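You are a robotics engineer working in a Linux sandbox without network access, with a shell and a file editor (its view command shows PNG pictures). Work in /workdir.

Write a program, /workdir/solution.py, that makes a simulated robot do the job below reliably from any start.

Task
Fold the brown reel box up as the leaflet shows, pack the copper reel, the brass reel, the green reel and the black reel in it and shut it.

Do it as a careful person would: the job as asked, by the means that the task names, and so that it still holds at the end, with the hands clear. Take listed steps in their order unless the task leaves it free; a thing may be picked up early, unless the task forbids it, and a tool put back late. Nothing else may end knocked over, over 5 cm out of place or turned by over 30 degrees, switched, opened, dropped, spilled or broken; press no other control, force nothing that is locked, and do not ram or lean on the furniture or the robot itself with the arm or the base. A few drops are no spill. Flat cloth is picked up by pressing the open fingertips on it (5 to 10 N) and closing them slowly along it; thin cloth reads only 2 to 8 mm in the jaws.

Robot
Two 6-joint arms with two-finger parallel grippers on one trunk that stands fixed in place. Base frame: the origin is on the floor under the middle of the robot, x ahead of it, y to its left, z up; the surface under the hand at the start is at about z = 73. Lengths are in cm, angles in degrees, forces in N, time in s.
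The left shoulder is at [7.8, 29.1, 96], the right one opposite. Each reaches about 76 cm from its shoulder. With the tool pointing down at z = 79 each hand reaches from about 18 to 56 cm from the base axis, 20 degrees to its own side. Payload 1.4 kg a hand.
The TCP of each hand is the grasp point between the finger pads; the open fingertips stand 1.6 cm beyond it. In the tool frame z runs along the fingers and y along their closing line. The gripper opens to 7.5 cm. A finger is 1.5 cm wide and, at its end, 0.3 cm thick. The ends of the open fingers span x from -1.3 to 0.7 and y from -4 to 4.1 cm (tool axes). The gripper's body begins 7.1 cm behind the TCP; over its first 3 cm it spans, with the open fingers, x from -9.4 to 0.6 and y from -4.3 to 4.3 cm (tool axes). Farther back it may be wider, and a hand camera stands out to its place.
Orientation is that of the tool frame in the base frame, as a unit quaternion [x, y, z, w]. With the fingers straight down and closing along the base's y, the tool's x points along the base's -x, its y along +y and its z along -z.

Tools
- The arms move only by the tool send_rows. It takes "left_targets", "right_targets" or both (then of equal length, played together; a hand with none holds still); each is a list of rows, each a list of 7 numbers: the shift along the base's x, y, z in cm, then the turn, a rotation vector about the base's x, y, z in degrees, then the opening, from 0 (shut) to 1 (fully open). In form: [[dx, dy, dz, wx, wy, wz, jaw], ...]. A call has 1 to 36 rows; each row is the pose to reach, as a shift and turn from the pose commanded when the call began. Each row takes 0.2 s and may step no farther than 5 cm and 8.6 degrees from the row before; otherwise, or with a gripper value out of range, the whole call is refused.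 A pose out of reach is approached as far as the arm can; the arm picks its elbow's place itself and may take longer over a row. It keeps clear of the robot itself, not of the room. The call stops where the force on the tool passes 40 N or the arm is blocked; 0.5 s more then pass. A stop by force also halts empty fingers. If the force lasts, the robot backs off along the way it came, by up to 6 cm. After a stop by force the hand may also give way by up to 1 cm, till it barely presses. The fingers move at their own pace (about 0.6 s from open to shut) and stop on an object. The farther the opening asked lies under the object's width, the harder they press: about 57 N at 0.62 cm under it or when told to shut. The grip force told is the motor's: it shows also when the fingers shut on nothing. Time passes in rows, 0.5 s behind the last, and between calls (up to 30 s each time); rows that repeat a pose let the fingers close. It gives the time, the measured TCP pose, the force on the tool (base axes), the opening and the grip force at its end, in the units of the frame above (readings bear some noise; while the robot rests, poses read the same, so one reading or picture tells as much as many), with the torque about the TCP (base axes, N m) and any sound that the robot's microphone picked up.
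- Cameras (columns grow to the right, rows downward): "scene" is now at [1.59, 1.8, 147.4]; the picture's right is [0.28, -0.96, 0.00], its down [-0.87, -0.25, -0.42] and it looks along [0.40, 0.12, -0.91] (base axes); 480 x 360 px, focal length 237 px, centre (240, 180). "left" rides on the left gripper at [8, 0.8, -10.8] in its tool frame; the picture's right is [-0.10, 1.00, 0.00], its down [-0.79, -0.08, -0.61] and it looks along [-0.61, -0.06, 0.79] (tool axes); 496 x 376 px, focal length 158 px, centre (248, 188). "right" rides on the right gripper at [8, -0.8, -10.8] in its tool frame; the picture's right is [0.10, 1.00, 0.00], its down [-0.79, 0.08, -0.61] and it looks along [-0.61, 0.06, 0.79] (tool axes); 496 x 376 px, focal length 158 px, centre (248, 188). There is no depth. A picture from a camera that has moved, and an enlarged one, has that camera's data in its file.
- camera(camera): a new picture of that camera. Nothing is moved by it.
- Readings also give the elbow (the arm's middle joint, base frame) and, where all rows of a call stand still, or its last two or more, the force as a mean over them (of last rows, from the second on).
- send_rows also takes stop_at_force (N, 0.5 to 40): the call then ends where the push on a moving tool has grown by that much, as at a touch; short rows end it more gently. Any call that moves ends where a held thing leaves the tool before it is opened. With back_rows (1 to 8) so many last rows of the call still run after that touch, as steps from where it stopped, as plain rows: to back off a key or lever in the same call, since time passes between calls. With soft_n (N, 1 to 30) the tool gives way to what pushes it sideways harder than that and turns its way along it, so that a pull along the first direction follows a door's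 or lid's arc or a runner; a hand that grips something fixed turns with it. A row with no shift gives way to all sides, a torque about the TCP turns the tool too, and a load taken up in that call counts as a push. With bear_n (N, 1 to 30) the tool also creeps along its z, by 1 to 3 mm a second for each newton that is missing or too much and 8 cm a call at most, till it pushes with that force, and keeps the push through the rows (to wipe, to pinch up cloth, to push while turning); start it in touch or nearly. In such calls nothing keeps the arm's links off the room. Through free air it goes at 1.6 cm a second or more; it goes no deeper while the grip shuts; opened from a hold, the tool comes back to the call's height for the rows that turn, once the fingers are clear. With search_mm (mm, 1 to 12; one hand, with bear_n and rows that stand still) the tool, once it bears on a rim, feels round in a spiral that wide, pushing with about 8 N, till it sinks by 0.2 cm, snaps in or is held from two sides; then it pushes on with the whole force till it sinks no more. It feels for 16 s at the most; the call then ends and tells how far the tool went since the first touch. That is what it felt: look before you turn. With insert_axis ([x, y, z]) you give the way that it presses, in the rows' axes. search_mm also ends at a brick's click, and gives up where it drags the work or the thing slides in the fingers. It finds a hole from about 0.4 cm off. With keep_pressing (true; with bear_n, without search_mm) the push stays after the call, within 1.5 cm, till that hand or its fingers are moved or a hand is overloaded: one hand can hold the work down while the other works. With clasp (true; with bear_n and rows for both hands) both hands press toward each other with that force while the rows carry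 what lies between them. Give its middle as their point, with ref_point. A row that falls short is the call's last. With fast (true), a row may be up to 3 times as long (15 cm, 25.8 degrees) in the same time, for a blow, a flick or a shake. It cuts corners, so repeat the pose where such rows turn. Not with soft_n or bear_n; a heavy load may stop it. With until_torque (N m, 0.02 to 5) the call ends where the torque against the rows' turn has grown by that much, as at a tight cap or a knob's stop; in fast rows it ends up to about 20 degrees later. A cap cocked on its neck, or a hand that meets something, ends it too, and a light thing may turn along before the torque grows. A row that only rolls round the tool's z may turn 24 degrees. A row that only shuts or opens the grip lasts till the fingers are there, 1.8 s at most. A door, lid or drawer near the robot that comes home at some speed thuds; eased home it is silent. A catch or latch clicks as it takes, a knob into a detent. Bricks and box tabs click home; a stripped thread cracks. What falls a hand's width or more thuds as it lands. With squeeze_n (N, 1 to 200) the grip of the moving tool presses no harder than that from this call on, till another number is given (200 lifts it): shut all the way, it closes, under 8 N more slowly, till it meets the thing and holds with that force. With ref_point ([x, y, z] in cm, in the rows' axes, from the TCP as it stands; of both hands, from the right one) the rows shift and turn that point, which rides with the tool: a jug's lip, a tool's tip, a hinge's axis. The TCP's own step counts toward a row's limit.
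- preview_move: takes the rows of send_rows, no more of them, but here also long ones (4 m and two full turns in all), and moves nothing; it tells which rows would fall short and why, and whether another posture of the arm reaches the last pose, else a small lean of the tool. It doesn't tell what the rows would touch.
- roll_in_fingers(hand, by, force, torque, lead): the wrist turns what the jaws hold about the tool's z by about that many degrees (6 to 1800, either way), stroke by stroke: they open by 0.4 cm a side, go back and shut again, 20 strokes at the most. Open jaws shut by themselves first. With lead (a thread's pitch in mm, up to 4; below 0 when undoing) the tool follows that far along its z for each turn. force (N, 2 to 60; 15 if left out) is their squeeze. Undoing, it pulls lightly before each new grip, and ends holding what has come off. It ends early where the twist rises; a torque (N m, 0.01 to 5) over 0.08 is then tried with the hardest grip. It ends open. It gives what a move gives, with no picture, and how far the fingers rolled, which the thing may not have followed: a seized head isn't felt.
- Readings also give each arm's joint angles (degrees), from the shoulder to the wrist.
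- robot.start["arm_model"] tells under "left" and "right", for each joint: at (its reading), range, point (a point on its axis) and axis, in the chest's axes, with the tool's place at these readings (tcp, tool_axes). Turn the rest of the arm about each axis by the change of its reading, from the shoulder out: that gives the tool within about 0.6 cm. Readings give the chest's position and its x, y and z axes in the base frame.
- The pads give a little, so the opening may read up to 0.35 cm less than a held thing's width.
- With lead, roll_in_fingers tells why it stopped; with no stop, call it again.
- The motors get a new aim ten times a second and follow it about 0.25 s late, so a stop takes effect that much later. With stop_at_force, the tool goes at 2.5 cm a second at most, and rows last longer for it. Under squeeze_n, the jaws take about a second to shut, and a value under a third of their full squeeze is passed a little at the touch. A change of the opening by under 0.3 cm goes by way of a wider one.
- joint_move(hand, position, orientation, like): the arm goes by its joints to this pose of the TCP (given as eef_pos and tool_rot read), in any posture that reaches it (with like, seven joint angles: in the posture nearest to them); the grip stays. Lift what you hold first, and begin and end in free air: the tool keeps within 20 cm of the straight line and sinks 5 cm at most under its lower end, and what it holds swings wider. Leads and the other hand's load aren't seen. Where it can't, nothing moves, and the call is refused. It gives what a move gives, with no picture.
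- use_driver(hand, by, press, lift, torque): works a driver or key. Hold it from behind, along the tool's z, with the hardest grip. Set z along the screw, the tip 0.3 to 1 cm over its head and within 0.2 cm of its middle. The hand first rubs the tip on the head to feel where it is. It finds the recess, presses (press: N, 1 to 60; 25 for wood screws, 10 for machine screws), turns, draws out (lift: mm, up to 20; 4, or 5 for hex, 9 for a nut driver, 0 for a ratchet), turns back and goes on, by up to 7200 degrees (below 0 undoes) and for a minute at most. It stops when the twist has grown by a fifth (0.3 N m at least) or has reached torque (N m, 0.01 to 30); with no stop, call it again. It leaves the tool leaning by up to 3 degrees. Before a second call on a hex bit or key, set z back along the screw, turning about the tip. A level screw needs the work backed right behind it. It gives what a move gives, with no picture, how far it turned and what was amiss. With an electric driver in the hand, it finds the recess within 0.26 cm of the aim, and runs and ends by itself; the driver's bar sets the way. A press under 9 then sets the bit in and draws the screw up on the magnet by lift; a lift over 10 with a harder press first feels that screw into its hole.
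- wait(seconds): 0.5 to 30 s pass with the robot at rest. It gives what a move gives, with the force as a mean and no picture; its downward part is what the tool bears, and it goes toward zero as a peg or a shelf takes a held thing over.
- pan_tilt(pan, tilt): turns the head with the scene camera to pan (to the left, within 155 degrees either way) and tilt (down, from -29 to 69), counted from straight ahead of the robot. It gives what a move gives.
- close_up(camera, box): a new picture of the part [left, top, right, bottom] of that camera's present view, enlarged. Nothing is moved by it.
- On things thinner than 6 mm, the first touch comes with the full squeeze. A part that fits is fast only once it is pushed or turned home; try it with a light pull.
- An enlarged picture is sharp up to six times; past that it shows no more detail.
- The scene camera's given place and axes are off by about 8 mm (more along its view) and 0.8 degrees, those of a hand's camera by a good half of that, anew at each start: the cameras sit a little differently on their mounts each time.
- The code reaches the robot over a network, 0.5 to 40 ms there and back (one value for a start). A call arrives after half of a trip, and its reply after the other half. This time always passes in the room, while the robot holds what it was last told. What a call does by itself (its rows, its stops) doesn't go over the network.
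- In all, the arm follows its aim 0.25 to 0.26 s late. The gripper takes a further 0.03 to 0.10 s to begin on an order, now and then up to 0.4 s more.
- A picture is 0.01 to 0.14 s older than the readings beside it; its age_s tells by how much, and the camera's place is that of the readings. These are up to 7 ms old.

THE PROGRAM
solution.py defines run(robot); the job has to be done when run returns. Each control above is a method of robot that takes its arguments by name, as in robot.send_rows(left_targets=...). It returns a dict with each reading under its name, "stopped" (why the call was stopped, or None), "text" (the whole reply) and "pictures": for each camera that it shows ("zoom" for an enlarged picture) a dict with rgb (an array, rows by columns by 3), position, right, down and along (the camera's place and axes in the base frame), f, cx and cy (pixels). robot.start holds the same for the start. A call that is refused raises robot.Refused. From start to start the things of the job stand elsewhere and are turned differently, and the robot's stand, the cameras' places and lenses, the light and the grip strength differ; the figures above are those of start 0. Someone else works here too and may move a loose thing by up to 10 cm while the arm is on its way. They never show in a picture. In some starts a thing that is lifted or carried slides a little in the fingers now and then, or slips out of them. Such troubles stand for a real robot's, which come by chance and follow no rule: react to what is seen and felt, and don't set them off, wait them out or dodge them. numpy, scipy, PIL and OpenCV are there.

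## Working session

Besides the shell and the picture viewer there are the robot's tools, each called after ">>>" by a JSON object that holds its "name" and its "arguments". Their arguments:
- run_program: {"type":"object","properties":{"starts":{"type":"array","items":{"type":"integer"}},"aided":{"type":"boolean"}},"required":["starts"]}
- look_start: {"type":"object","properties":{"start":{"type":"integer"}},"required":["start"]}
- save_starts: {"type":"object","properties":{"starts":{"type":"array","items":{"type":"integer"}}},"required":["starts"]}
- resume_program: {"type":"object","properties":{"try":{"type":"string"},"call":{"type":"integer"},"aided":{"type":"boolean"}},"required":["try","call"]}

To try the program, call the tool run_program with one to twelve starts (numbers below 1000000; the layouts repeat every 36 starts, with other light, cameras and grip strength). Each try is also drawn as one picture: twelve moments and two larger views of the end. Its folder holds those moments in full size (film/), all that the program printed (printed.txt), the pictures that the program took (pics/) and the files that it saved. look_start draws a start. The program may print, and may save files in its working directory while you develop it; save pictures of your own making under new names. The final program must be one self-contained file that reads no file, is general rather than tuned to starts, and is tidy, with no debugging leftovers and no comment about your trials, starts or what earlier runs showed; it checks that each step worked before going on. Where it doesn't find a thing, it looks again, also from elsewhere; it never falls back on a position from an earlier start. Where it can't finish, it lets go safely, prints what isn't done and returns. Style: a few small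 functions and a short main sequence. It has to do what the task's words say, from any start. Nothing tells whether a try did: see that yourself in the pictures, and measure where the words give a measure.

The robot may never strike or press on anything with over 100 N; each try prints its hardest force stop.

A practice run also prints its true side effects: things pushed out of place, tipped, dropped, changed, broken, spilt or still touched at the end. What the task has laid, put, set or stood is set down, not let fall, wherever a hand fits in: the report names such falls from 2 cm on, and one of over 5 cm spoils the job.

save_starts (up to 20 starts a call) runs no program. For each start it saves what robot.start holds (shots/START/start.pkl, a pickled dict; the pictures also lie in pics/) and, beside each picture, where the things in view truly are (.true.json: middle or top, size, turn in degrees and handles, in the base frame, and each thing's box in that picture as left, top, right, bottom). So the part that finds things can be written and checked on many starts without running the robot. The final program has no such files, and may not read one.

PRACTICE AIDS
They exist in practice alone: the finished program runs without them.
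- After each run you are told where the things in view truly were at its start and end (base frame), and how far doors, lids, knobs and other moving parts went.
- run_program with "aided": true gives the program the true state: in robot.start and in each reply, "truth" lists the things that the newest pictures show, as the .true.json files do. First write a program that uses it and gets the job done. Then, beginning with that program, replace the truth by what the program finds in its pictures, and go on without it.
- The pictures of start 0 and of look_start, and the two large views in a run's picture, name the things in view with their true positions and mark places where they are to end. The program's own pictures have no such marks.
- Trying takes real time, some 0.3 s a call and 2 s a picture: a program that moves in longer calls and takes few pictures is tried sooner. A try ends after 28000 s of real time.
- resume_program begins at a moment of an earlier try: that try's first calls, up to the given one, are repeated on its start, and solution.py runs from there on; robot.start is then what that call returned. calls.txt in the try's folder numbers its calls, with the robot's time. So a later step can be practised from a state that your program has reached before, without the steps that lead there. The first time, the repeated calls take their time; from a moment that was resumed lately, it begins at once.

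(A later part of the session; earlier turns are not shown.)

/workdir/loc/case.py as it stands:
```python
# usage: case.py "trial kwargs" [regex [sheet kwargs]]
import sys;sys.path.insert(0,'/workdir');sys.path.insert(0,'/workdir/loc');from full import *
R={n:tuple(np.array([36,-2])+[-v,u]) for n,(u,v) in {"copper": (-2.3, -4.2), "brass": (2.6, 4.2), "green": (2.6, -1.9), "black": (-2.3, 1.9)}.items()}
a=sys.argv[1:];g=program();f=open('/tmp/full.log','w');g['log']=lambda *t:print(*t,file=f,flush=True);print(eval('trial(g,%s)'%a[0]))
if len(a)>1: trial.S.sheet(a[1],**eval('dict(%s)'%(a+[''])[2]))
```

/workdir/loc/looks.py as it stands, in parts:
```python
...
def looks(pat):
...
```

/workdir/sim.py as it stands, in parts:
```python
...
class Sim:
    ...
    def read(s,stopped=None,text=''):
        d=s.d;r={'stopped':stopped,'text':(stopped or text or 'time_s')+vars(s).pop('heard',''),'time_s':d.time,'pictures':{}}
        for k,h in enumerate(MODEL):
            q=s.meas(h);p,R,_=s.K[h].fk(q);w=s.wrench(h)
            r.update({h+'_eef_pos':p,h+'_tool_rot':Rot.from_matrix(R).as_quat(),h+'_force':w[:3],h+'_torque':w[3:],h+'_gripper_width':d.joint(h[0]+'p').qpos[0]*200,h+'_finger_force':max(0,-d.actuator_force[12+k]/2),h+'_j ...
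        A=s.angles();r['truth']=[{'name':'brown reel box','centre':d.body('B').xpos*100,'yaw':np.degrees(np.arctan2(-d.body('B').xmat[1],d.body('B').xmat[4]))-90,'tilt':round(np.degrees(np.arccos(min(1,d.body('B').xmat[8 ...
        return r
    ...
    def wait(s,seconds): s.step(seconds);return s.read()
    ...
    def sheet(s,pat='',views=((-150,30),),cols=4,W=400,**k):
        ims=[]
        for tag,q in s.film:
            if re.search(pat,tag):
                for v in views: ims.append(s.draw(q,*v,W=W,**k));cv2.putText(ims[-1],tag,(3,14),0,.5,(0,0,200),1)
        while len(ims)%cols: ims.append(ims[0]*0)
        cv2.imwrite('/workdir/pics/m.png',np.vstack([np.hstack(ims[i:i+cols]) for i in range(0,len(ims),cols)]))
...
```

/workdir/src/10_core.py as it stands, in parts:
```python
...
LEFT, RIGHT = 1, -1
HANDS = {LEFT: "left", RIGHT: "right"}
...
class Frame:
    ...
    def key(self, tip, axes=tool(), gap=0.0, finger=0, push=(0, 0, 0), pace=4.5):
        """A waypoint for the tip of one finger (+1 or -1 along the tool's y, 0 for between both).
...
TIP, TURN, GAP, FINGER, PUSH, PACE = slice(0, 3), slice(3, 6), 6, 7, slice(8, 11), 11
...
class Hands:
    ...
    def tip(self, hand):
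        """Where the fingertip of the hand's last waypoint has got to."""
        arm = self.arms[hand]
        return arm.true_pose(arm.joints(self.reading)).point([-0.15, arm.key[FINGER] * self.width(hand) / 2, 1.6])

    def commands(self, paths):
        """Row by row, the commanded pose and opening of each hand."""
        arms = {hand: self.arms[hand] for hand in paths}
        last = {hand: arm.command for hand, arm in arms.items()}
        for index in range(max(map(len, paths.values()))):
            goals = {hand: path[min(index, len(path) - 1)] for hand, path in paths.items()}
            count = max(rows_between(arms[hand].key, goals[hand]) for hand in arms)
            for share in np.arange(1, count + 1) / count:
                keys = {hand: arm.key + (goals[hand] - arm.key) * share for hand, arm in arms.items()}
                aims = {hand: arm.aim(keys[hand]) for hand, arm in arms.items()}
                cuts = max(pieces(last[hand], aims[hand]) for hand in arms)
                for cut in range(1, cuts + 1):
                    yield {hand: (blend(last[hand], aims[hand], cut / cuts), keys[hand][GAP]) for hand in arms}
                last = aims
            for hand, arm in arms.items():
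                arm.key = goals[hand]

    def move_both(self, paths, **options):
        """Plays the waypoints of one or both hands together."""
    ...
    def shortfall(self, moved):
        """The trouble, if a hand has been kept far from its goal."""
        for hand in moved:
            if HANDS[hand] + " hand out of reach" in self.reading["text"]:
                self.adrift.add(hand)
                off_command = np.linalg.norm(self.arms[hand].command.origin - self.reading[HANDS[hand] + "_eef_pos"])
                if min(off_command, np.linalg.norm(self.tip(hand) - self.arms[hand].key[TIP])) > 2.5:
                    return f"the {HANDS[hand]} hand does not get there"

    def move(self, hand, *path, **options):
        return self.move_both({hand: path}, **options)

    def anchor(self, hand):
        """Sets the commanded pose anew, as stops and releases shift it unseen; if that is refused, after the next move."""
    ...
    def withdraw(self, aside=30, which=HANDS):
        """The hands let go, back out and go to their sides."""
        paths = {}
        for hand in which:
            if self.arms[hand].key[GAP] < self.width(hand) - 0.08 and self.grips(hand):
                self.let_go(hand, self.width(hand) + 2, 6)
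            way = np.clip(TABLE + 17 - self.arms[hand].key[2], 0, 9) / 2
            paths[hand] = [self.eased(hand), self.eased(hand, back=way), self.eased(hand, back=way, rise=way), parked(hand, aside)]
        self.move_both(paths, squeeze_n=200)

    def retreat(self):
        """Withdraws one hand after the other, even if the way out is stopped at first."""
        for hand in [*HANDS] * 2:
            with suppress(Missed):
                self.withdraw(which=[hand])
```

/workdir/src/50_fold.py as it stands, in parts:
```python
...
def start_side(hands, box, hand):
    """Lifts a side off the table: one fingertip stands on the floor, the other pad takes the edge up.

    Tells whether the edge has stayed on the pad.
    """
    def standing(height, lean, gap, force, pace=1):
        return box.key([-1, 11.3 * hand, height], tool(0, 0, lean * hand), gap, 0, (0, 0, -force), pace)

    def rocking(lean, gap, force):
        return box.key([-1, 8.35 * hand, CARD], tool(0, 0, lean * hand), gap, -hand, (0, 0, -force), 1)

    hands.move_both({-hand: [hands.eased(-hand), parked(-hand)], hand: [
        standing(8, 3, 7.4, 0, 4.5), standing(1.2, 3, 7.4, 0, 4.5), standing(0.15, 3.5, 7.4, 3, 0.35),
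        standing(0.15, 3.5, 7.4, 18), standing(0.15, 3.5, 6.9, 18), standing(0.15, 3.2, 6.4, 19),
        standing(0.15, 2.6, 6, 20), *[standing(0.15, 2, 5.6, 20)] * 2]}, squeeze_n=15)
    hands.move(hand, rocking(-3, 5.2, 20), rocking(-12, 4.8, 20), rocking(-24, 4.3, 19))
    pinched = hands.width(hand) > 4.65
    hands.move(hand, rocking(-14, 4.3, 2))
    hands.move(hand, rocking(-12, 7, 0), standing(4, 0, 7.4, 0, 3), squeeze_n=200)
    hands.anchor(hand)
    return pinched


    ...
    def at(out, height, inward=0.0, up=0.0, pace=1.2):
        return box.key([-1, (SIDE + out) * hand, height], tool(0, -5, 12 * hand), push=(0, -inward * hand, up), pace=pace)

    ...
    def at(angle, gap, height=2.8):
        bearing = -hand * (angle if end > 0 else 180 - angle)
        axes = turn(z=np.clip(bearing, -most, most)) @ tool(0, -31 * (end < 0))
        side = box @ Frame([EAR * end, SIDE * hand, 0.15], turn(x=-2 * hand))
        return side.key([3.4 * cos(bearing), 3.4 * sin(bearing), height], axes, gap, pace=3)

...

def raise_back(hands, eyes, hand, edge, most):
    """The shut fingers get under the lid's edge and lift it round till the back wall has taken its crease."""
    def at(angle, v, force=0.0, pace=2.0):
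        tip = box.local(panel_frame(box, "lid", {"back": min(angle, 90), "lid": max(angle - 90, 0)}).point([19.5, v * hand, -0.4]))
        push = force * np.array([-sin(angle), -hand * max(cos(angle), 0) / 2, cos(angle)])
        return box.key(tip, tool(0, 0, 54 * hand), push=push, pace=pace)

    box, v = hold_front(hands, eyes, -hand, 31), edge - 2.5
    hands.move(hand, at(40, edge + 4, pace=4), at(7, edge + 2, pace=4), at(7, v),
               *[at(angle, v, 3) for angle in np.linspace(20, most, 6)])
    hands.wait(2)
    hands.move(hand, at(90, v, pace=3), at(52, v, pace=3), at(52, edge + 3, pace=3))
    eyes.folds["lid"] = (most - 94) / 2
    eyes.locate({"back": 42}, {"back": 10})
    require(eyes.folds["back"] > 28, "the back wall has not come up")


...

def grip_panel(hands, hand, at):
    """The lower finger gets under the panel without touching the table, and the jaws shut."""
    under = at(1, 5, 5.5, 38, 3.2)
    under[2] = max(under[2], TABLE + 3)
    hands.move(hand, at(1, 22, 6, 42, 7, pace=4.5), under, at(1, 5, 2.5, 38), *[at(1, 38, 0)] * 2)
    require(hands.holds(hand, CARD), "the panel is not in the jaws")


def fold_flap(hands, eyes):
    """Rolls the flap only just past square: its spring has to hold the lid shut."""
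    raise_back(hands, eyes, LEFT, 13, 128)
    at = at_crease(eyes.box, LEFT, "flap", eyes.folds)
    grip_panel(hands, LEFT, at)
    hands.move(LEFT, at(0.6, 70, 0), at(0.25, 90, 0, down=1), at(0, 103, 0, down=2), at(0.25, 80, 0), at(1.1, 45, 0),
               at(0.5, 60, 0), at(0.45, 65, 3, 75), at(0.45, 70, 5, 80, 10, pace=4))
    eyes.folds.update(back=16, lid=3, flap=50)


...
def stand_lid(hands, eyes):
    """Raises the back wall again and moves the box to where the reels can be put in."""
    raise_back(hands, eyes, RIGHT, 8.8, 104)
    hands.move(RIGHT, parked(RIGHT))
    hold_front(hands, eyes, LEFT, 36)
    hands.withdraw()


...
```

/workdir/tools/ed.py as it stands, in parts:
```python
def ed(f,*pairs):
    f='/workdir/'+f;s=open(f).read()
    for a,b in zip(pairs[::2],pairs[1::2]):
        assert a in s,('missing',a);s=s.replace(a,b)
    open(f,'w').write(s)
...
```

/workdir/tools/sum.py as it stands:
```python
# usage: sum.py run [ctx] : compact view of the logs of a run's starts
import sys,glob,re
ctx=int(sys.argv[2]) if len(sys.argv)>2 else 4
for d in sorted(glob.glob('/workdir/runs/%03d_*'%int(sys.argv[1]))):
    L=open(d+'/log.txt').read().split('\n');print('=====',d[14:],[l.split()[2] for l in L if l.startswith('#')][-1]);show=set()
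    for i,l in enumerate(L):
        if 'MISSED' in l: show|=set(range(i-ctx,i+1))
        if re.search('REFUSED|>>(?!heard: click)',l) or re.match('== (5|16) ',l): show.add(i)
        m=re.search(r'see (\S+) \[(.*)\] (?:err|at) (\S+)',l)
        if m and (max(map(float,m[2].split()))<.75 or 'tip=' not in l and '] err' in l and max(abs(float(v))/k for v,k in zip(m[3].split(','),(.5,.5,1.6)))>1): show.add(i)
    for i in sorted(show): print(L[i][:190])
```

```bash
cd /workdir; for s in 39 44; do sed -n '/^== 7 /,$p' runs/052_start$s/log.txt | grep -v "withdraw\|hold_front" | head -16 | cut -c1-150; done; for s in 40 42; do sed -n '/^== 7 /,/^== 10/p' runs/052_start$s/log.txt | grep "grip_panel\|see " | cut -c1-150; done; echo; sed -n '/^== 1 /,$p' runs/052_start37/log.txt | grep -v withdraw | cut -c1-170
```

```text
== 7 (call 119) LS=90 LF=90 LB=88 RS=90 RF=90 RB=88 BW=16 LID=2 FW=90 WT=82 IW=99
#122 raise_back t=249 box(31.0,-3.2,0.2;1/1) LID=16 LW=11 |l e1.5,0.4,-0.1 F6 w0.01 
#123 raise_back(w) t=252 
#124 raise_back t=254 BW=42 LW=2 |l F3 w0.01 
   see raise_back [0.83 0.83] err 0.1,-0.0,0.5 BW=36/42
#126 grip_panel t=258 LID=3 |l e-0.3,-0.0,-0.5 F3 w0.01 
!!! MISSED raise the back wall and fold the flap the panel is not in the jaws
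#138 raise_back t=285 LID=17 LW=14 |l e2.2,0.4,0.1 F7 w0.01 
#139 raise_back(w) t=288 
#140 raise_back t=290 BW=44 LW=2 |l F3 w0.01 
   see raise_back [0.83 0.83] err 0.1,-0.0,-0.0 BW=38/44
#142 grip_panel t=294 LID=5 |l e-0.2,0.0,-0.5 F3 w0.01 
!!! MISSED raise the back wall and fold the flap the panel is not in the jaws
#154 raise_back t=322 box(30.7,-3.1,0.1;1/0) LID=17 LW=14 |l e2.0,0.4,0.0 F8 w0.02 
#155 raise_back(w) t=324 
#156 raise_back t=326 LW=2 |l F3 w0.02 
== 7 (call 132) LS=90 LF=90 LB=88 RS=89 RF=90 RB=85 BW=18 LID=1 FW=90 WT=82 IW=98
#135 raise_back t=276 box(31.1,-3.2,0.2;1/2) LID=16 LW=10 |l e1.7,0.4,-0.0 F7 w0.01 
#136 raise_back(w) t=278 
#137 raise_back t=280 BW=42 LW=2 |l F4 w0.01 
   see raise_back [0.88 0.88] err 0.2,-0.0,0.2 BW=35/42
#139 grip_panel t=285 LID=3 |l F6 w0.01 
!!! MISSED raise the back wall and fold the flap the panel is not in the jaws
#151 raise_back t=312 box(30.7,-3.0,0.1;2/0) LID=17 LW=12 |l e1.9,0.4,-0.0 F7 w0.02 
#152 raise_back(w) t=315 
#153 raise_back t=316 BW=44 LW=2 |l F2 w0.02 
   see raise_back [0.9 0.9] err 0.0,-0.1,-0.4 BW=38/44
#155 grip_panel t=321 LID=5 |l e-0.2,0.1,-0.6 F3 w0.02 
!!! MISSED raise the back wall and fold the flap the panel is not in the jaws
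#167 raise_back t=348 LID=17 LW=14 |l e2.1,0.4,-0.0 F7 w0.00 
#168 raise_back(w) t=351 
#169 raise_back t=353 LW=2 |l F4 w0.00 
   see hold_front [0.97] err 0.2,-0.1,0.1 BW=19/17
   see raise_back [0.87 0.88] err 0.3,-0.1,0.2 BW=39/42
#162 grip_panel t=322 LID=13 FL=42 |l e0.2,-0.5,0.2 F4 w0.20/55 
   see hold_front [0.91] err -0.1,-0.1,0.4 BW=23/42 FL=52/49
#166 grip_panel t=332 LB=86 LID=5 LW=38 |l F2 w0.18/55 
   see fold_wing [0.99 0.99 0.8 ] err 0.1,-0.1,-0.1 BW=16/14 FL=53/48 LW=90/166
   see hold_front [0.95] err 0.2,0.0,0.3 BW=14/14 FL=54/48
   see hold_front [0.93] err 0.2,0.1,-0.5 BW=14/13 FL=54/48
#179 grip_panel t=358 LID=4 RW=37 |r F3 w0.21/55 
   see fold_wing [0.97 0.97 0.78] err 0.2,0.1,-0.3 BW=15/14 FL=55/48 RW=86/153
   see hold_front [0.92] err 0.0,-0.2,0.1 BW=20/18
   see raise_back [0.86 0.86] err 0.1,-0.1,0.9 BW=40/42
#193 grip_panel t=380 box(31.0,4.9,0.1;1/0) LID=13 FL=42 |l F4 w0.16/59 
   see hold_front [0.91] err -0.3,-0.2,0.2 BW=23/42 FL=52/49
#197 grip_panel t=390 LB=88 LID=6 LW=38 |l F3 w0.18/59 
   see fold_wing [0.99 0.99 0.81] err -0.1,-0.1,0.0 BW=15/14 FL=52/48 LW=90/166
   see hold_front [0.97] err 0.0,-0.1,0.3 BW=14/14 FL=53/48
   see hold_front [0.92] err 0.0,0.1,-0.2 BW=13/13 FL=53/48
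#210 grip_panel t=416 LID=4 RW=38 |r F2 w0.22/59 
   see fold_wing [0.97 0.97 0.79] err 0.1,0.0,-0.6 BW=13/14 FL=55/48 RW=90/164

== 1 (call 23) 
   see place_box [1.] err -0.2,-0.0,0.1
#25 slide_box t=34 box(33.9,-4.7,0.0;0/0) |l e-0.5,0.4,-0.0 F8 w0.01 |r F12 w0.00 
#26 slide_box t=34 |l e-0.9,0.8,-0.1 F10 w0.01 |r e-0.6,0.2,0.0 F11 w0.00 
#27 slide_box t=35 |l e-1.4,1.2,-0.1 F11 w0.01 |r e-0.9,0.2,0.1 F11 w0.00 
#28 slide_box t=36 |l F2 w0.01 |r F1 w0.00 
   see place_box [1.] err -0.2,-0.1,-0.3
#31 start_side t=44 |l e-0.4,0.0,-0.2 F19 w5.95/15 |r F1 w7.49 
#32 start_side t=48 box(33.9,-4.4,0.0;0/0) LS=4 |l F20 w4.36 
#33 start_side t=50 |l F4 w4.36 
#34 start_side t=51 |l F2 w7.39 
   see fold_side [1.] err -0.1,-0.0,-0.5 LS=5/4
#37 start_side t=55 |l F20 w5.91/16 |r F1 w7.49 
#38 start_side t=59 LS=32 |l e-0.1,0.6,-0.1 F19 w4.71/16 
#39 start_side t=60 LS=22 |l e-0.1,1.0,0.3 F4 w4.36/5 
#40 start_side t=62 box(33.9,-4.9,0.0;0/0) LS=14 |l F3 w7.19 
   see fold_side [1.] err -0.2,0.0,-0.2 LS=11/14
#43 raise_side t=66 box(33.9,-4.6,0.0;0/0) |l F2 w0.00 |r e-0.5,-0.6,0.6 F27 w2.83 
#44 raise_side t=70 box(34.2,-7.1,0.0;-2/0) LS=105 |l e0.4,0.8,-0.8 F8 w0.00 
#45 raise_side(w) t=76 box(34.3,-8.3,0.1;-1/0) LS=94 
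#46 raise_side t=78 LS=54 |l e0.2,-0.3,0.4 F3 w0.00 
   see fold_side [1.   1.   0.75] err -0.2,0.0,-0.1 LS=54/54
!!! MISSED fold the left side up the side does not stand
   see place_box [1.] err -0.2,0.0,-0.1 LS=54/54
#54 slide_box t=92 box(33.6,-5.2,0.0;-2/0) |l e-0.2,0.5,-0.0 F8 w0.01 |r e0.7,2.2,2.4 F3 w0.00 
#55 slide_box t=92 |l e-0.6,1.0,-0.1 F10 w0.01 |r e0.9,2.0,2.4 F3 w0.00 
#56 slide_box t=93 |l e-0.9,1.3,-0.1 F10 w0.01 |r e0.8,1.9,2.4 F1 w0.00 
#57 slide_box t=95 |l e0.3,-0.2,0.6 F2 w0.01 |r e1.8,1.3,3.7 F1 w0.00 
   see place_box [1.] err -0.1,-0.0,-0.4 LS=53/54
#60 raise_side t=101 |l F0 w0.00 |r e-0.2,-0.6,1.1 F1 w0.00 
#61 raise_side t=105 box(33.8,-8.0,0.1;-1/0) |l e0.0,-1.4,-0.8 F2 w0.00 
#62 raise_side(w) t=110 
#63 raise_side t=112 LS=52 |l e0.1,-0.2,0.5 F2 w0.00 
   see fold_side [1.   1.   0.77] err -0.2,-0.1,0.3 LS=51/52
!!! MISSED fold the left side up the side does not stand
   see place_box [1.] err -0.2,-0.1,0.3 LS=51/52
#71 slide_box t=126 box(33.5,-5.0,0.0;-3/0) |l e-0.4,0.7,-0.0 F8 w0.00 |r e1.2,2.3,2.5 F3 w0.00 
#72 slide_box t=127 |l e-0.7,1.4,-0.1 F10 w0.00 |r e1.5,2.1,2.5 F2 w0.00 
#73 slide_box t=128 |l e-1.1,1.8,-0.1 F11 w0.00 |r e1.5,2.1,2.5 F2 w0.00 
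#74 slide_box t=129 |l e0.6,-0.2,0.5 F2 w0.00 |r e1.7,1.4,3.6 F1 w0.00 
   see place_box [1.] err -0.2,-0.0,0.1 LS=51/52
#77 raise_side t=136 |l F0 w0.00 |r e-0.3,-0.6,1.2 F2 w0.01 
#78 raise_side t=140 box(33.7,-7.9,0.1;-2/0) LS=54 |l e0.1,-1.5,-0.6 F3 w0.00 
#79 raise_side(w) t=145 
#80 raise_side t=147 LS=52 |l F2 w0.00 
   see fold_side [1.   1.   0.74] err -0.2,-0.0,-0.1 LS=51/52
!!! MISSED fold the left side up the side does not stand
```

```bash
cd /workdir && grep -n "^#4[0-9] \|^#5[0-4] " runs/052_start37/log.txt | cut -c1-200; sed -n 42,49p runs/052_start37/calls.txt | cut -c1-250; grep -h "raise_side.*|r.*w\|fold_ears" runs/05[12]*/log.txt | grep -o "F[0-9]* w[0-9.]*" | awk '{print $2}' | sort | uniq -c | tr '\n' ' '; python3 tools/sum.py 52 3 | awk '/=====/{p=/38|40|42/} p' | grep -v "^== "
```

```text
27:#40 start_side t=62 box(33.9,-4.9,0.0;0/0) LS=14 |l F3 w7.19 
29:#43 raise_side t=66 box(33.9,-4.6,0.0;0/0) |l F2 w0.00 |r e-0.5,-0.6,0.6 F27 w2.83 
30:#44 raise_side t=70 box(34.2,-7.1,0.0;-2/0) LS=105 |l e0.4,0.8,-0.8 F8 w0.00 
31:#45 raise_side(w) t=76 box(34.3,-8.3,0.1;-1/0) LS=94 
32:#46 raise_side t=78 LS=54 |l e0.2,-0.3,0.4 F3 w0.00 
33:#47 withdraw t=81 |l e0.2,-0.2,0.4 F2 w7.48 |r e1.5,1.2,3.4 F2 w7.49 
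36:#49 withdraw t=83 |l e0.2,-0.2,0.4 F1 w7.48 
37:#50 withdraw t=84 |r e1.5,1.2,3.6 F1 w7.49 
38:#51 withdraw t=85 |l e0.2,-0.1,0.4 F1 w7.48 
39:#52 withdraw t=87 |r e1.5,1.2,3.6 F2 w7.49 
41:#54 slide_box t=92 box(33.6,-5.2,0.0;-2/0) |l e-0.2,0.5,-0.0 F8 w0.01 |r e0.7,2.2,2.4 F3 w0.00 
42 62.6 s close_up
43 66.0 s send_rows
44 70.0 s send_rows
45 75.6 s wait
46 77.5 s send_rows
47 80.8 s send_rows
48 80.8 s close_up
49 82.6 s send_rows
     63 w0.00      36 w0.01      16 w0.02       2 w0.03       1 w0.04       1 w1.15       1 w1.35       1 w1.50       1 w1.51       1 w1.64       2 w1.66       1 w1.69       1 w1.80       1 w1.85       1 w1.86       1 w1.93       1 w1.95       1 w1.96       1 w1.98       1 w2.04       1 w2.08       1 w2.19       1 w2.25       1 w2.26       1 w2.30       2 w2.35       1 w2.49       1 w2.55       1 w2.60       1 w2.70       1 w2.81       1 w2.83       1 w2.87       1 w2.94       1 w3.77       1 w4.80 ===== 052_start38 t=360
   reels co(37.1,-37.6,0.0):0.2 br(40.4,14.5,0.0):0.2 gr(48.2,-37.4,0.0):0.4 bl(29.8,12.8,0.0):0.3
#27 pick_reel t=36 |l F3 w7.21 
#29 pick_reel t=38 |l e-0.3,0.1,-2.9 F1 w6.57 >>stopped in row 7 (left hand): the force on the tool passed its limit at 40 N  
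!!! MISSED fold the left side up stopped in row 7 (left hand): the force on the tool passed its limit at 40 N (the readings are from after the stop); the commanded pose is now the measured o
   see fold_side [1.] err -0.0,0.0,0.0 LS=83/84 RS=10/12
#98 raise_side t=166 box(34.2,-5.0,0.0;4/0) LS=76 |l e-0.4,0.2,0.4 F22 w1.69 |r e-0.4,-0.1,-0.1 F3 w0.02 
#99 raise_side t=167 box(34.2,-5.3,0.1;4/0) |r e0.2,-9.3,-2.0 F1 w0.02 >>stopped in row 3 (left hand): the force on the tool passed its limit at 40 N  
!!! MISSED fold the right side up stopped in row 3 (left hand): the force on the tool passed its limit at 40 N (the readings are from after the stop); the commanded pose is now the measured 
#163 lift_front t=332 box(34.1,-4.6,0.0;6/0) RS=79 LS=90 RF=86 LF=89 FW=77 WT=7 IW=6 BW=18 LW=2 |l F12 w0.21/59 |r e0.6,0.0,-0.0 F1 w0.01 
   see fold_front [1.   0.67 0.83] err 0.1,0.1,-0.3 FW=77/77 BW=17/18 LS=83/90
#165 roll_front t=334 RF=93 LF=91 FW=91 WT=20 IW=12 |r e0.7,0.2,7.0 F7 w0.01 >>right hand out of reach, : row 3 (row 3: the arm would meet the other arm; short by 1.0 cm and 1.0 degrees) 
!!! MISSED fold the front wall over the ears the right hand does not get there
#172 withdraw t=346 |l F1 w7.50 
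#173 withdraw t=348 |r F1 w7.49 
   see place_box [0.48 0.45] err -6.6,-1.4,-6.3
!!! MISSED fold the front wall over the ears the box is not to be seen as it should be
#178 withdraw t=352 |l F1 w7.50 
#179 withdraw t=354 |r F1 w7.49 
   see place_box [0.49 0.44] err -6.6,-1.4,-6.3
!!! MISSED fold the front wall over the ears the box is not to be seen as it should be
===== 052_start40 t=521
#46 start_side t=70 box(34.1,5.0,0.0;-3/0) |l F2 w7.46 
   see fold_side [1.] err -0.0,-0.1,-0.4 LS=10/12
#49 raise_side t=74 |l e-0.4,0.0,0.6 F1 w0.00 |r e-0.2,0.2,1.2 F1 w3.77 >>stopped in row 13 (right hand): the force on the tool passed its limit at 40 N  
!!! MISSED fold the left side up stopped in row 13 (right hand): the force on the tool passed its limit at 40 N (the readings are from after the stop); the commanded pose is now the measured
#121 tip_tray t=249 box(33.7,3.7,0.0;-3/0) LS=82 |l F2 w0.19/55 |r F1 w0.00 
#122 tip_tray t=251 box(38.3,3.0,1.7;2/11) LS=84 FW=0 BW=10 |l e0.3,0.3,-0.8 F5 w0.23/54 
   see fold_front [0.9  0.91 0.51] err -0.4,-0.0,-0.3 BW=14/11 LS=85/83 RS=85/83 tip=13
!!! MISSED fold the front wall over the ears the tray has not tipped
===== 052_start42 t=575
#83 start_side t=134 box(34.1,4.7,0.0;4/0) RS=17 |r F3 w7.15 
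   see fold_side [0.99] err -0.2,-0.1,0.0 LS=86/85 RS=16/17
#86 raise_side t=138 LS=75 |l e-0.1,-0.2,1.4 F2 w4.80 |r e-0.3,-0.1,0.6 F1 w0.00 >>stopped in row 11 (left hand): the force on the tool passed its limit at 40 N  
!!! MISSED fold the right side up stopped in row 11 (left hand): the force on the tool passed its limit at 40 N (the readings are from after the stop); the commanded pose is now the measured
   see fold_side [1.] err -0.3,-0.0,0.2 LS=76/75 RS=20/21
#106 start_side t=172 box(34.4,5.3,0.0;3/0) |l F1 w7.51 |r e-0.4,0.1,-0.0 F21 w5.75/4 
#107 start_side t=175 box(34.0,5.2,0.0;4/0) RS=50 |r e-0.5,-1.1,0.4 F2 w4.47/2 >>stopped in row 11 (right hand): the force on the tool passed its limit at 40 N  
!!! MISSED fold the right side up stopped in row 11 (right hand): the force on the tool passed its limit at 40 N (the readings are from after the stop); the commanded pose is now the measure
===== 052_start43 t=380
#142 raise_back t=289 BW=43 LW=2 |l F5 w0.00 
   see raise_back [0.91 0.91] err 0.2,-0.1,0.1 BW=43/43
#144 grip_panel t=294 LID=13 |l F2 w0.00 
!!! MISSED raise the back wall and fold the flap the panel is not in the jaws
#158 raise_back t=326 BW=46 LW=2 |l F3 w0.00 
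   see raise_back [0.89 0.87] err -0.1,-0.1,-0.3 BW=45/46
#160 grip_panel t=331 LID=13 |l F4 w0.00 
!!! MISSED raise the back wall and fold the flap the panel is not in the jaws
#172 raise_back t=358 LB=90 LID=22 LW=12 |l e1.8,-0.1,0.6 F8 w0.00 >>the right forearm leant on something, up to 4 N 
#174 raise_back t=362 BW=46 LW=2 |l F4 w0.00 >>the right forearm leant on something, up to 4 N 
   see raise_back [0.93 0.9 ] err 0.0,-0.1,0.3 BW=45/46
#176 grip_panel t=367 LID=13 |l F3 w0.00 
!!! MISSED raise the back wall and fold the flap the panel is not in the jaws
```

```bash
cd /workdir && PYTHONPATH=tools python3 - <<'E'
from ed import *
ed('src/50_fold.py',
'''        standing(8, 3, 7.4, 0, 4.5), standing(1.2, 3, 7.4, 0, 4.5), standing(0.15, 3.5, 7.4, 3, 0.35),
        standing(0.15, 3.5, 7.4, 18), standing(0.15, 3.5, 6.9, 18), standing(0.15, 3.2, 6.4, 19),
        standing(0.15, 2.6, 6, 20), *[standing(0.15, 2, 5.6, 20)] * 2]}, squeeze_n=15)
''','''        standing(8, 3, 7.4, 0, 4.5), standing(1.2, 3, 7.4, 0, 4.5), standing(0.15, 3.5, 7.4, 3, 0.35)]})
    hands.move(hand, standing(0.15, 3.5, 7.4, 18), standing(0.15, 3.5, 6.9, 18), standing(0.15, 3.2, 6.4, 19),
               standing(0.15, 2.6, 6, 20), *[standing(0.15, 2, 5.6, 20)] * 2, squeeze_n=15)
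''',
'def raise_back(hands, eyes, hand, edge, most):','def raise_back(hands, eyes, hand, edge):','np.linspace(20, most, 6)])\n    hands.wait(2)','np.linspace(20, 105, 6)])\n    hands.wait(2)',
'eyes.folds["lid"] = (most - 94) / 2','eyes.folds["lid"] = 4','LEFT, 13, 128)','LEFT, 13)','RIGHT, 8.8, 104)','RIGHT, 8.8)',
'def grip_panel(hands, hand, at):','def grip_panel(hands, hand, at, dip):','under = at(1, 5, 5.5, 38, 3.2)','under = at(1, 5 - dip, 5.5, 38, 3.2)',
'grip_panel(hands, LEFT, at)','grip_panel(hands, LEFT, at, 15)','grip_panel(hands, hand, at)\n','grip_panel(hands, hand, at, 0)\n','eyes.folds.update(back=16, lid=3, flap=50)','eyes.folds.update(back=20, lid=3, flap=50)')
ed('src/10_core.py','''        self.move_both(paths, squeeze_n=200)

    def retreat''','''        self.move_both(paths, squeeze_n=200)
        for hand in which:
            if self.off_track(hand) > 1.2:
                self.anchor(hand)

    def retreat''',
'''                off_command = np.linalg.norm(self.arms[hand].command.origin - self.reading[HANDS[hand] + "_eef_pos"])
                if min(off_command, np.linalg.norm(self.tip(hand) - self.arms[hand].key[TIP])) > 2.5:
''','''                if self.off_track(hand) > 2.5:
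''','''    def commands(self, paths):''','''    def off_track(self, hand):
        """How far the hand is from both its command and its waypoint."""
        arm = self.arms[hand]
        return min(np.linalg.norm([arm.command.origin - self.reading[arm.name + "_eef_pos"], arm.key[TIP] - self.tip(hand)], axis=1))

    def commands(self, paths):''')
E
cat loc/f2.py; grep -n "GAP" sim.py | cut -c1-420; python3 loc/case.py "1,5,7,box=(34.1,-4.6,6)" "roll_front|lift_front" ""; grep "GAP" /tmp/full.log | grep -o "^#[0-9]* [a-z_]*\|GAP.*" | tr '\n' ' '; grep -h "would meet" runs/05[12]*/log.txt runs/049*/log.txt | grep -o "^#[0-9]* [a-z_]*\|short by.*" | tr '\n' ' '
```

```text
import sys;sys.path.insert(0,'/workdir/loc');from f1 import *
BOXES=eval(sys.argv[1])
def whole(g,seed):
    blind(g);L=[];g['log']=lambda *t:L.append(' '.join(map(str,t)));g['place_box']=lambda H,E,s=0:E.locate();g['STEPS'][11:15]=[('',lambda *a:0)]*4
    box=BOXES[seed];t=trial(g,0,1,16,seed,box=box,reels=dict(copper=(30,-35),green=(42,-35),brass=(30,36),black=(42,36)),tries=1);open(f'/tmp/w{seed}.log','w').write('\n'.join(L))
    return f'\n{box} {t} '+'; '.join(dict.fromkeys(' '.join([l.split()[1]]+re.findall(r'!!ik.*?\] [\d./]+|GAP(?:-|0)\S+',l)) for l in L if re.search(r'!!ik.*?/(0.[3-9]|[1-9])|GAP(-|0.[0-5])',l)))
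if __name__=='__main__': mc(whole,n=len(BOXES))
114:        s.film.append((tag,s.d.qpos.copy()));t=' '.join(f'{k}={v:.0f}' for k,v in s.touch.items() if v>1.5 and not(s.locked and re.search('FW|WT|IW',k) and re.search('[LR]F|r_tip',k)) or k=='CLICK')+(f' GAP{s.gap[0]:.1f},{s.gap[1]},{s.gap[2]}' if s.gap[0]<2 else '');s.touch={};s.gap=(99,);return t
1:okt30
#165 roll_front short by 1.0 cm and 1.0 degrees)  #108 roll_ear short by 0.7 cm and 0.0 degrees) !!ik r [30, 9, 137, 46, 60, -114] 3/0.0  #115 roll_ear short by 0.5 cm and 8.0 degrees)  #118 roll_ear short by 2.2 cm and 7.0 degrees)  #183 pick_reel short by 1.8 cm and 0.0 degrees)  #191 pick_reel short by 2.0 cm and 0.0 degrees)  #94 roll_ear short by 0.4 cm and 0.0 degrees)  #96 roll_ear short by 0.2 cm and 4.0 degrees)  #99 roll_ear short by 0.6 cm and 1.0 degrees)  #119 withdraw short by 1.3 cm and 2.0 degrees)  
```

```bash
cd /workdir && grep "would meet" runs/05[12]*/log.txt runs/049*/log.txt | cut -c1-130; sed -n 20,48p sim.py | cut -c1-330; cat > /tmp/a.py <<'E'
exec(open('/workdir/loc/looks.py').read())
ims=[[d for d in looks(r) if d['tag']=='fold_front'][-1]['view'].rgb.astype('u1') for r in('052_start38','052_start40')]
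sheet(ims,2,720)
E
python3 /tmp/a.py; grep -h "tip_tray" runs/05[12]*/log.txt | grep -o "box([^)]*)" | tr '\n' ' '
```

```text
runs/052_start38/log.txt:#165 roll_front t=334 RF=93 LF=91 FW=91 WT=20 IW=12 |r e0.7,0.2,7.0 F7 w0.01 >>right hand out of reach, :
runs/049_start20/log.txt:#108 roll_ear t=213 |r e-0.7,-2.3,0.4 F1 w5.00 >>right hand out of reach, : row 23 (row 23: the arm would
runs/049_start20/log.txt:#115 roll_ear t=230 RB=64 |r e4.3,1.5,0.1 F2 w0.20/57 >>right hand out of reach, : row 10 (row 10: the ar
runs/049_start20/log.txt:#118 roll_ear t=239 RS=81 RB=91 |r e-0.7,-0.3,-3.0 F2 w3.01 >>right hand out of reach, : row 8 (row 8: th
runs/049_start20/log.txt:#183 pick_reel t=361 |r e-0.1,0.2,0.8 F1 w7.19 >>right hand out of reach, : row 1 (row 1: the arm would m
runs/049_start20/log.txt:#191 pick_reel t=370 |r e-0.4,0.2,1.0 F1 w7.20 >>right hand out of reach, : row 1 (row 1: the arm would m
runs/049_start29/log.txt:#94 roll_ear t=168 LS=80 |l e-0.9,2.5,0.1 F1 w5.02 >>left hand out of reach, : row 22 (row 22: the arm wo
runs/049_start29/log.txt:#96 roll_ear t=172 box(33.6,-4.8,0.0;3/0) LS=87 LF=136 |l e-0.0,-0.5,0.2 F3 w0.22/60 >>left hand out of r
runs/049_start29/log.txt:#99 roll_ear t=176 LS=80 LF=128 |l e2.2,0.9,-4.2 F1 w1.03 >>left hand out of reach, : row 1 (row 1: the a
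runs/049_start29/log.txt:#119 withdraw t=237 |l e1.4,-31.5,-17.6 F13 w0.02 |r e11.0,19.6,-10.8 F1 w2.98 >>left hand out of reach, 
    meshes=[]
    def mesh(n,V,extra): meshes.append(f'<mesh name="{n}" vertex="{m_(V)}"/>');return f'<geom name="{n}" type="mesh" mesh="{n}" {extra}/>'
    def panel(n):
        par,c,ax,P,L=PAN[n];c0=PAN[par][1] if par else (0,0)
        j=f'<joint name="{n}" axis="{ax[0]} {ax[1]} 0" armature="1e-4" damping="{4e-4*L}" frictionloss="{3e-4*L}"/>' if par else '<freejoint name="B"/>'
        return f'<body name="{n}" gravcomp=".9" pos="{m_([c[0]-c0[0],c[1]-c0[1],0])}">{j}'+mesh(n,[(u-c[0],v-c[1],z) for u,v in P for z in(-.145,.145)],f'density="1500" friction="{mu_card}"')+''.join(panel(k) for k in PAN if PAN[k][0]==n)+'</body>'
    def arm(h):
        K=Kin(MODEL[h]);x='';last=np.zeros(3);a=h[0];lag=.8*np.radians([.45,1,.7,.5,.9,.5])*np.exp(rng.normal(0,.25*var,6));T=lambda V:np.array(V,float)@K.R.T+K.p-K.pt[5]
        col=f'contype="{2 if a=="l" else 4}" conaffinity="{5 if a=="l" else 3}"';hard=col+' friction=".7"';q=f(Rot.from_matrix(K.R).as_quat()[[3,0,1,2]])
        for i in range(6):
            x+=f'<body name="{a}{i}" gravcomp="1" pos="{m_(K.pt[i]-last)}"><inertial pos="0 0 0" mass="{[.3,1,1,.6,.4,.6][i]}" diaginertia=".001 .001 .001"/><joint name="{a}{i}" axis="{f(K.ax[i])}" armature="{[.05,.05,.05,.005,.005,.005][i]}" damping="{[6,6,6,.8,.8,.8][i]}" frictionloss="{KP[i]*lag[i]}"/>';last=K.pt[i]
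            if i in(1,2): x+=f'<geom name="{a}_link{i}" type="capsule" size=".033" fromto="0 0 0 {m_(K.pt[i+1]-last)}" {hard}/>'
            if i==3: x+=f'<geom name="{a}_m5" type="cylinder" size=".032" fromto="{m_(K.pt[4]-last-K.ax[4])} {m_(K.pt[4]-last+4.5*K.ax[4])}" {hard}/>'
        x+=f'<geom name="{a}_body" type="box" size=".05 .044 .01" pos="{m_(T([-4.4,0,-8]))}" quat="{q}" {hard}/><geom name="{a}_motor" type="cylinder" size=".031" fromto="{m_(T([[-4.4,0,-9],[-4.4,0,-20]]))}" {hard}/>'
        x+=f'<geom name="{a}_cam" type="sphere" size=".016" pos="{m_(T([8.5,.8 if a=="l" else -.8,-11.3]))}" {hard}/><geom name="{a}_stalk" type="capsule" size=".004" fromto="{m_(T([[8,0,-11],[-2,0,-11]]))}" {hard}/>'
        for s,n in((1,'p'),(-1,'n')):
            sec=lambda z,x0,t,t0=None:[(.6,0,z),(.6,s*t,z),(x0,0,z),(x0,s*(t0 or t),z)]
            x+=f'<body name="{a}{n}" gravcomp="1"><inertial pos="0 0 0" mass=".05" diaginertia="1e-4 1e-4 1e-4"/><joint name="{a}{n}" type="slide" axis="{f(K.R[:,1]*s)}" range="0 .0375" armature=".5" damping="60" solreflimit=".004 1"/>'
            x+=''.join(f'<geom name="{a}_tip{n}.{i}" type="sphere" size=".0015" pos="{m_(T([u,s*.09,z]))}" contype="8" conaffinity="1" friction="1" priority="1" solref=".004 1" solimp=".99 .999 .001"/>' for i,(u,z) in enumerate([(.4,1.05),(-1,1.05),(.4,.1),(-1.5,.1)]))
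            x+=mesh(f'{a}_tip{n}',T(sec(1.6,-.9,.25)+sec(-1,-3.6,.8)),col+' friction=".7"')+mesh(f'{a}_fin{n}',T(sec(-1,-3.6,.8)+sec(-5.5,-8.6,2.8,1.5)+sec(-7,-9.4,2.8,1.5)),col+' friction="1"')+'</body>'
        return x+'</body>'*6
    body=panel('B')+arm('left')+arm('right')+''.join(f'<body name="{n}"><freejoint name="{n}"/><geom name="{n}" type="cylinder" size=".024 .01" mass=".05" friction=".5"/></body>' for n in REELS)
    return mujoco.MjModel.from_xml_string(f'''<mujoco><compiler angle="radian"/><option timestep=".002" integrator="implicitfast" cone="elliptic" impratio="20" iterations="60"><flag multiccd="enable"/></option>
<default><geom solref=".006 1" solimp=".97 .995 .001"/></default><asset>{''.join(meshes)}</asset><worldbody><geom name="table" type="plane" size="1 1 .1" pos="0 0 .73" friction=".5"/><geom name="plate" type="box" size=".15 .45 .04" pos=".005 0 .83" conaffinity="0"/>{body}</worldbody>
<equality><joint joint1="lp" joint2="ln" solref=".004 1"/><joint joint1="rp" joint2="rn" solref=".004 1"/></equality><actuator>{''.join(f'<position joint="{a}{i}" kp="{KP[i]}"/>' for a in 'lr' for i in range(6))}{''.join(f'<position joint="{a}p" kp="36000" forcerange="-114 114"/>' for a in 'lr')}</actuator></mujoco>''')
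class Sim:
    class Refused(Exception): pass
    def __init__(s,box=(36,0,0),seed=0,var=0,rest={},mu_card=.45,reels=None):
        rng=s.rng=np.random.default_rng(seed);m=s.m=build(rng,mu_card,var);d=s.d=mujoco.MjData(m);s.d2=mujoco.MjData(m);s.K={h:Kin(MODEL[h]) for h in MODEL}
box(35.9,-4.7,4.8;1/45) box(36.2,4.6,4.9;3/45) box(36.3,-3.5,4.8;-3/45) box(36.5,-4.4,4.7;-3/42) box(33.7,-5.4,0.0;2/0) box(36.0,-5.6,4.8;2/44) box(33.6,0.9,0.1;2/0) box(36.0,0.8,4.8;2/45) box(33.7,-4.5,0.0;4/0) box(35.7,-4.4,5.0;4/45) box(36.4,-3.9,4.6;-3/42) box(33.7,3.7,0.0;-3/0) box(38.3,3.0,1.7;2/11) box(37.1,3.3,4.9;1/44) box(36.1,-3.2,4.8;0/45) box(33.2,4.8,0.0;4/0) box(35.2,4.8,4.8;4/45) box(33.7,4.6,0.0;1/0) box(35.8,4.5,4.8;2/45) box(34.0,-3.7,0.0;2/0) box(36.0,-3.7,4.8;2/45) box(35.9,-4.5,4.9;0/45) box(33.7,-0.4,0.0;-2/0) box(35.6,-0.5,4.7;-2/45) 
```

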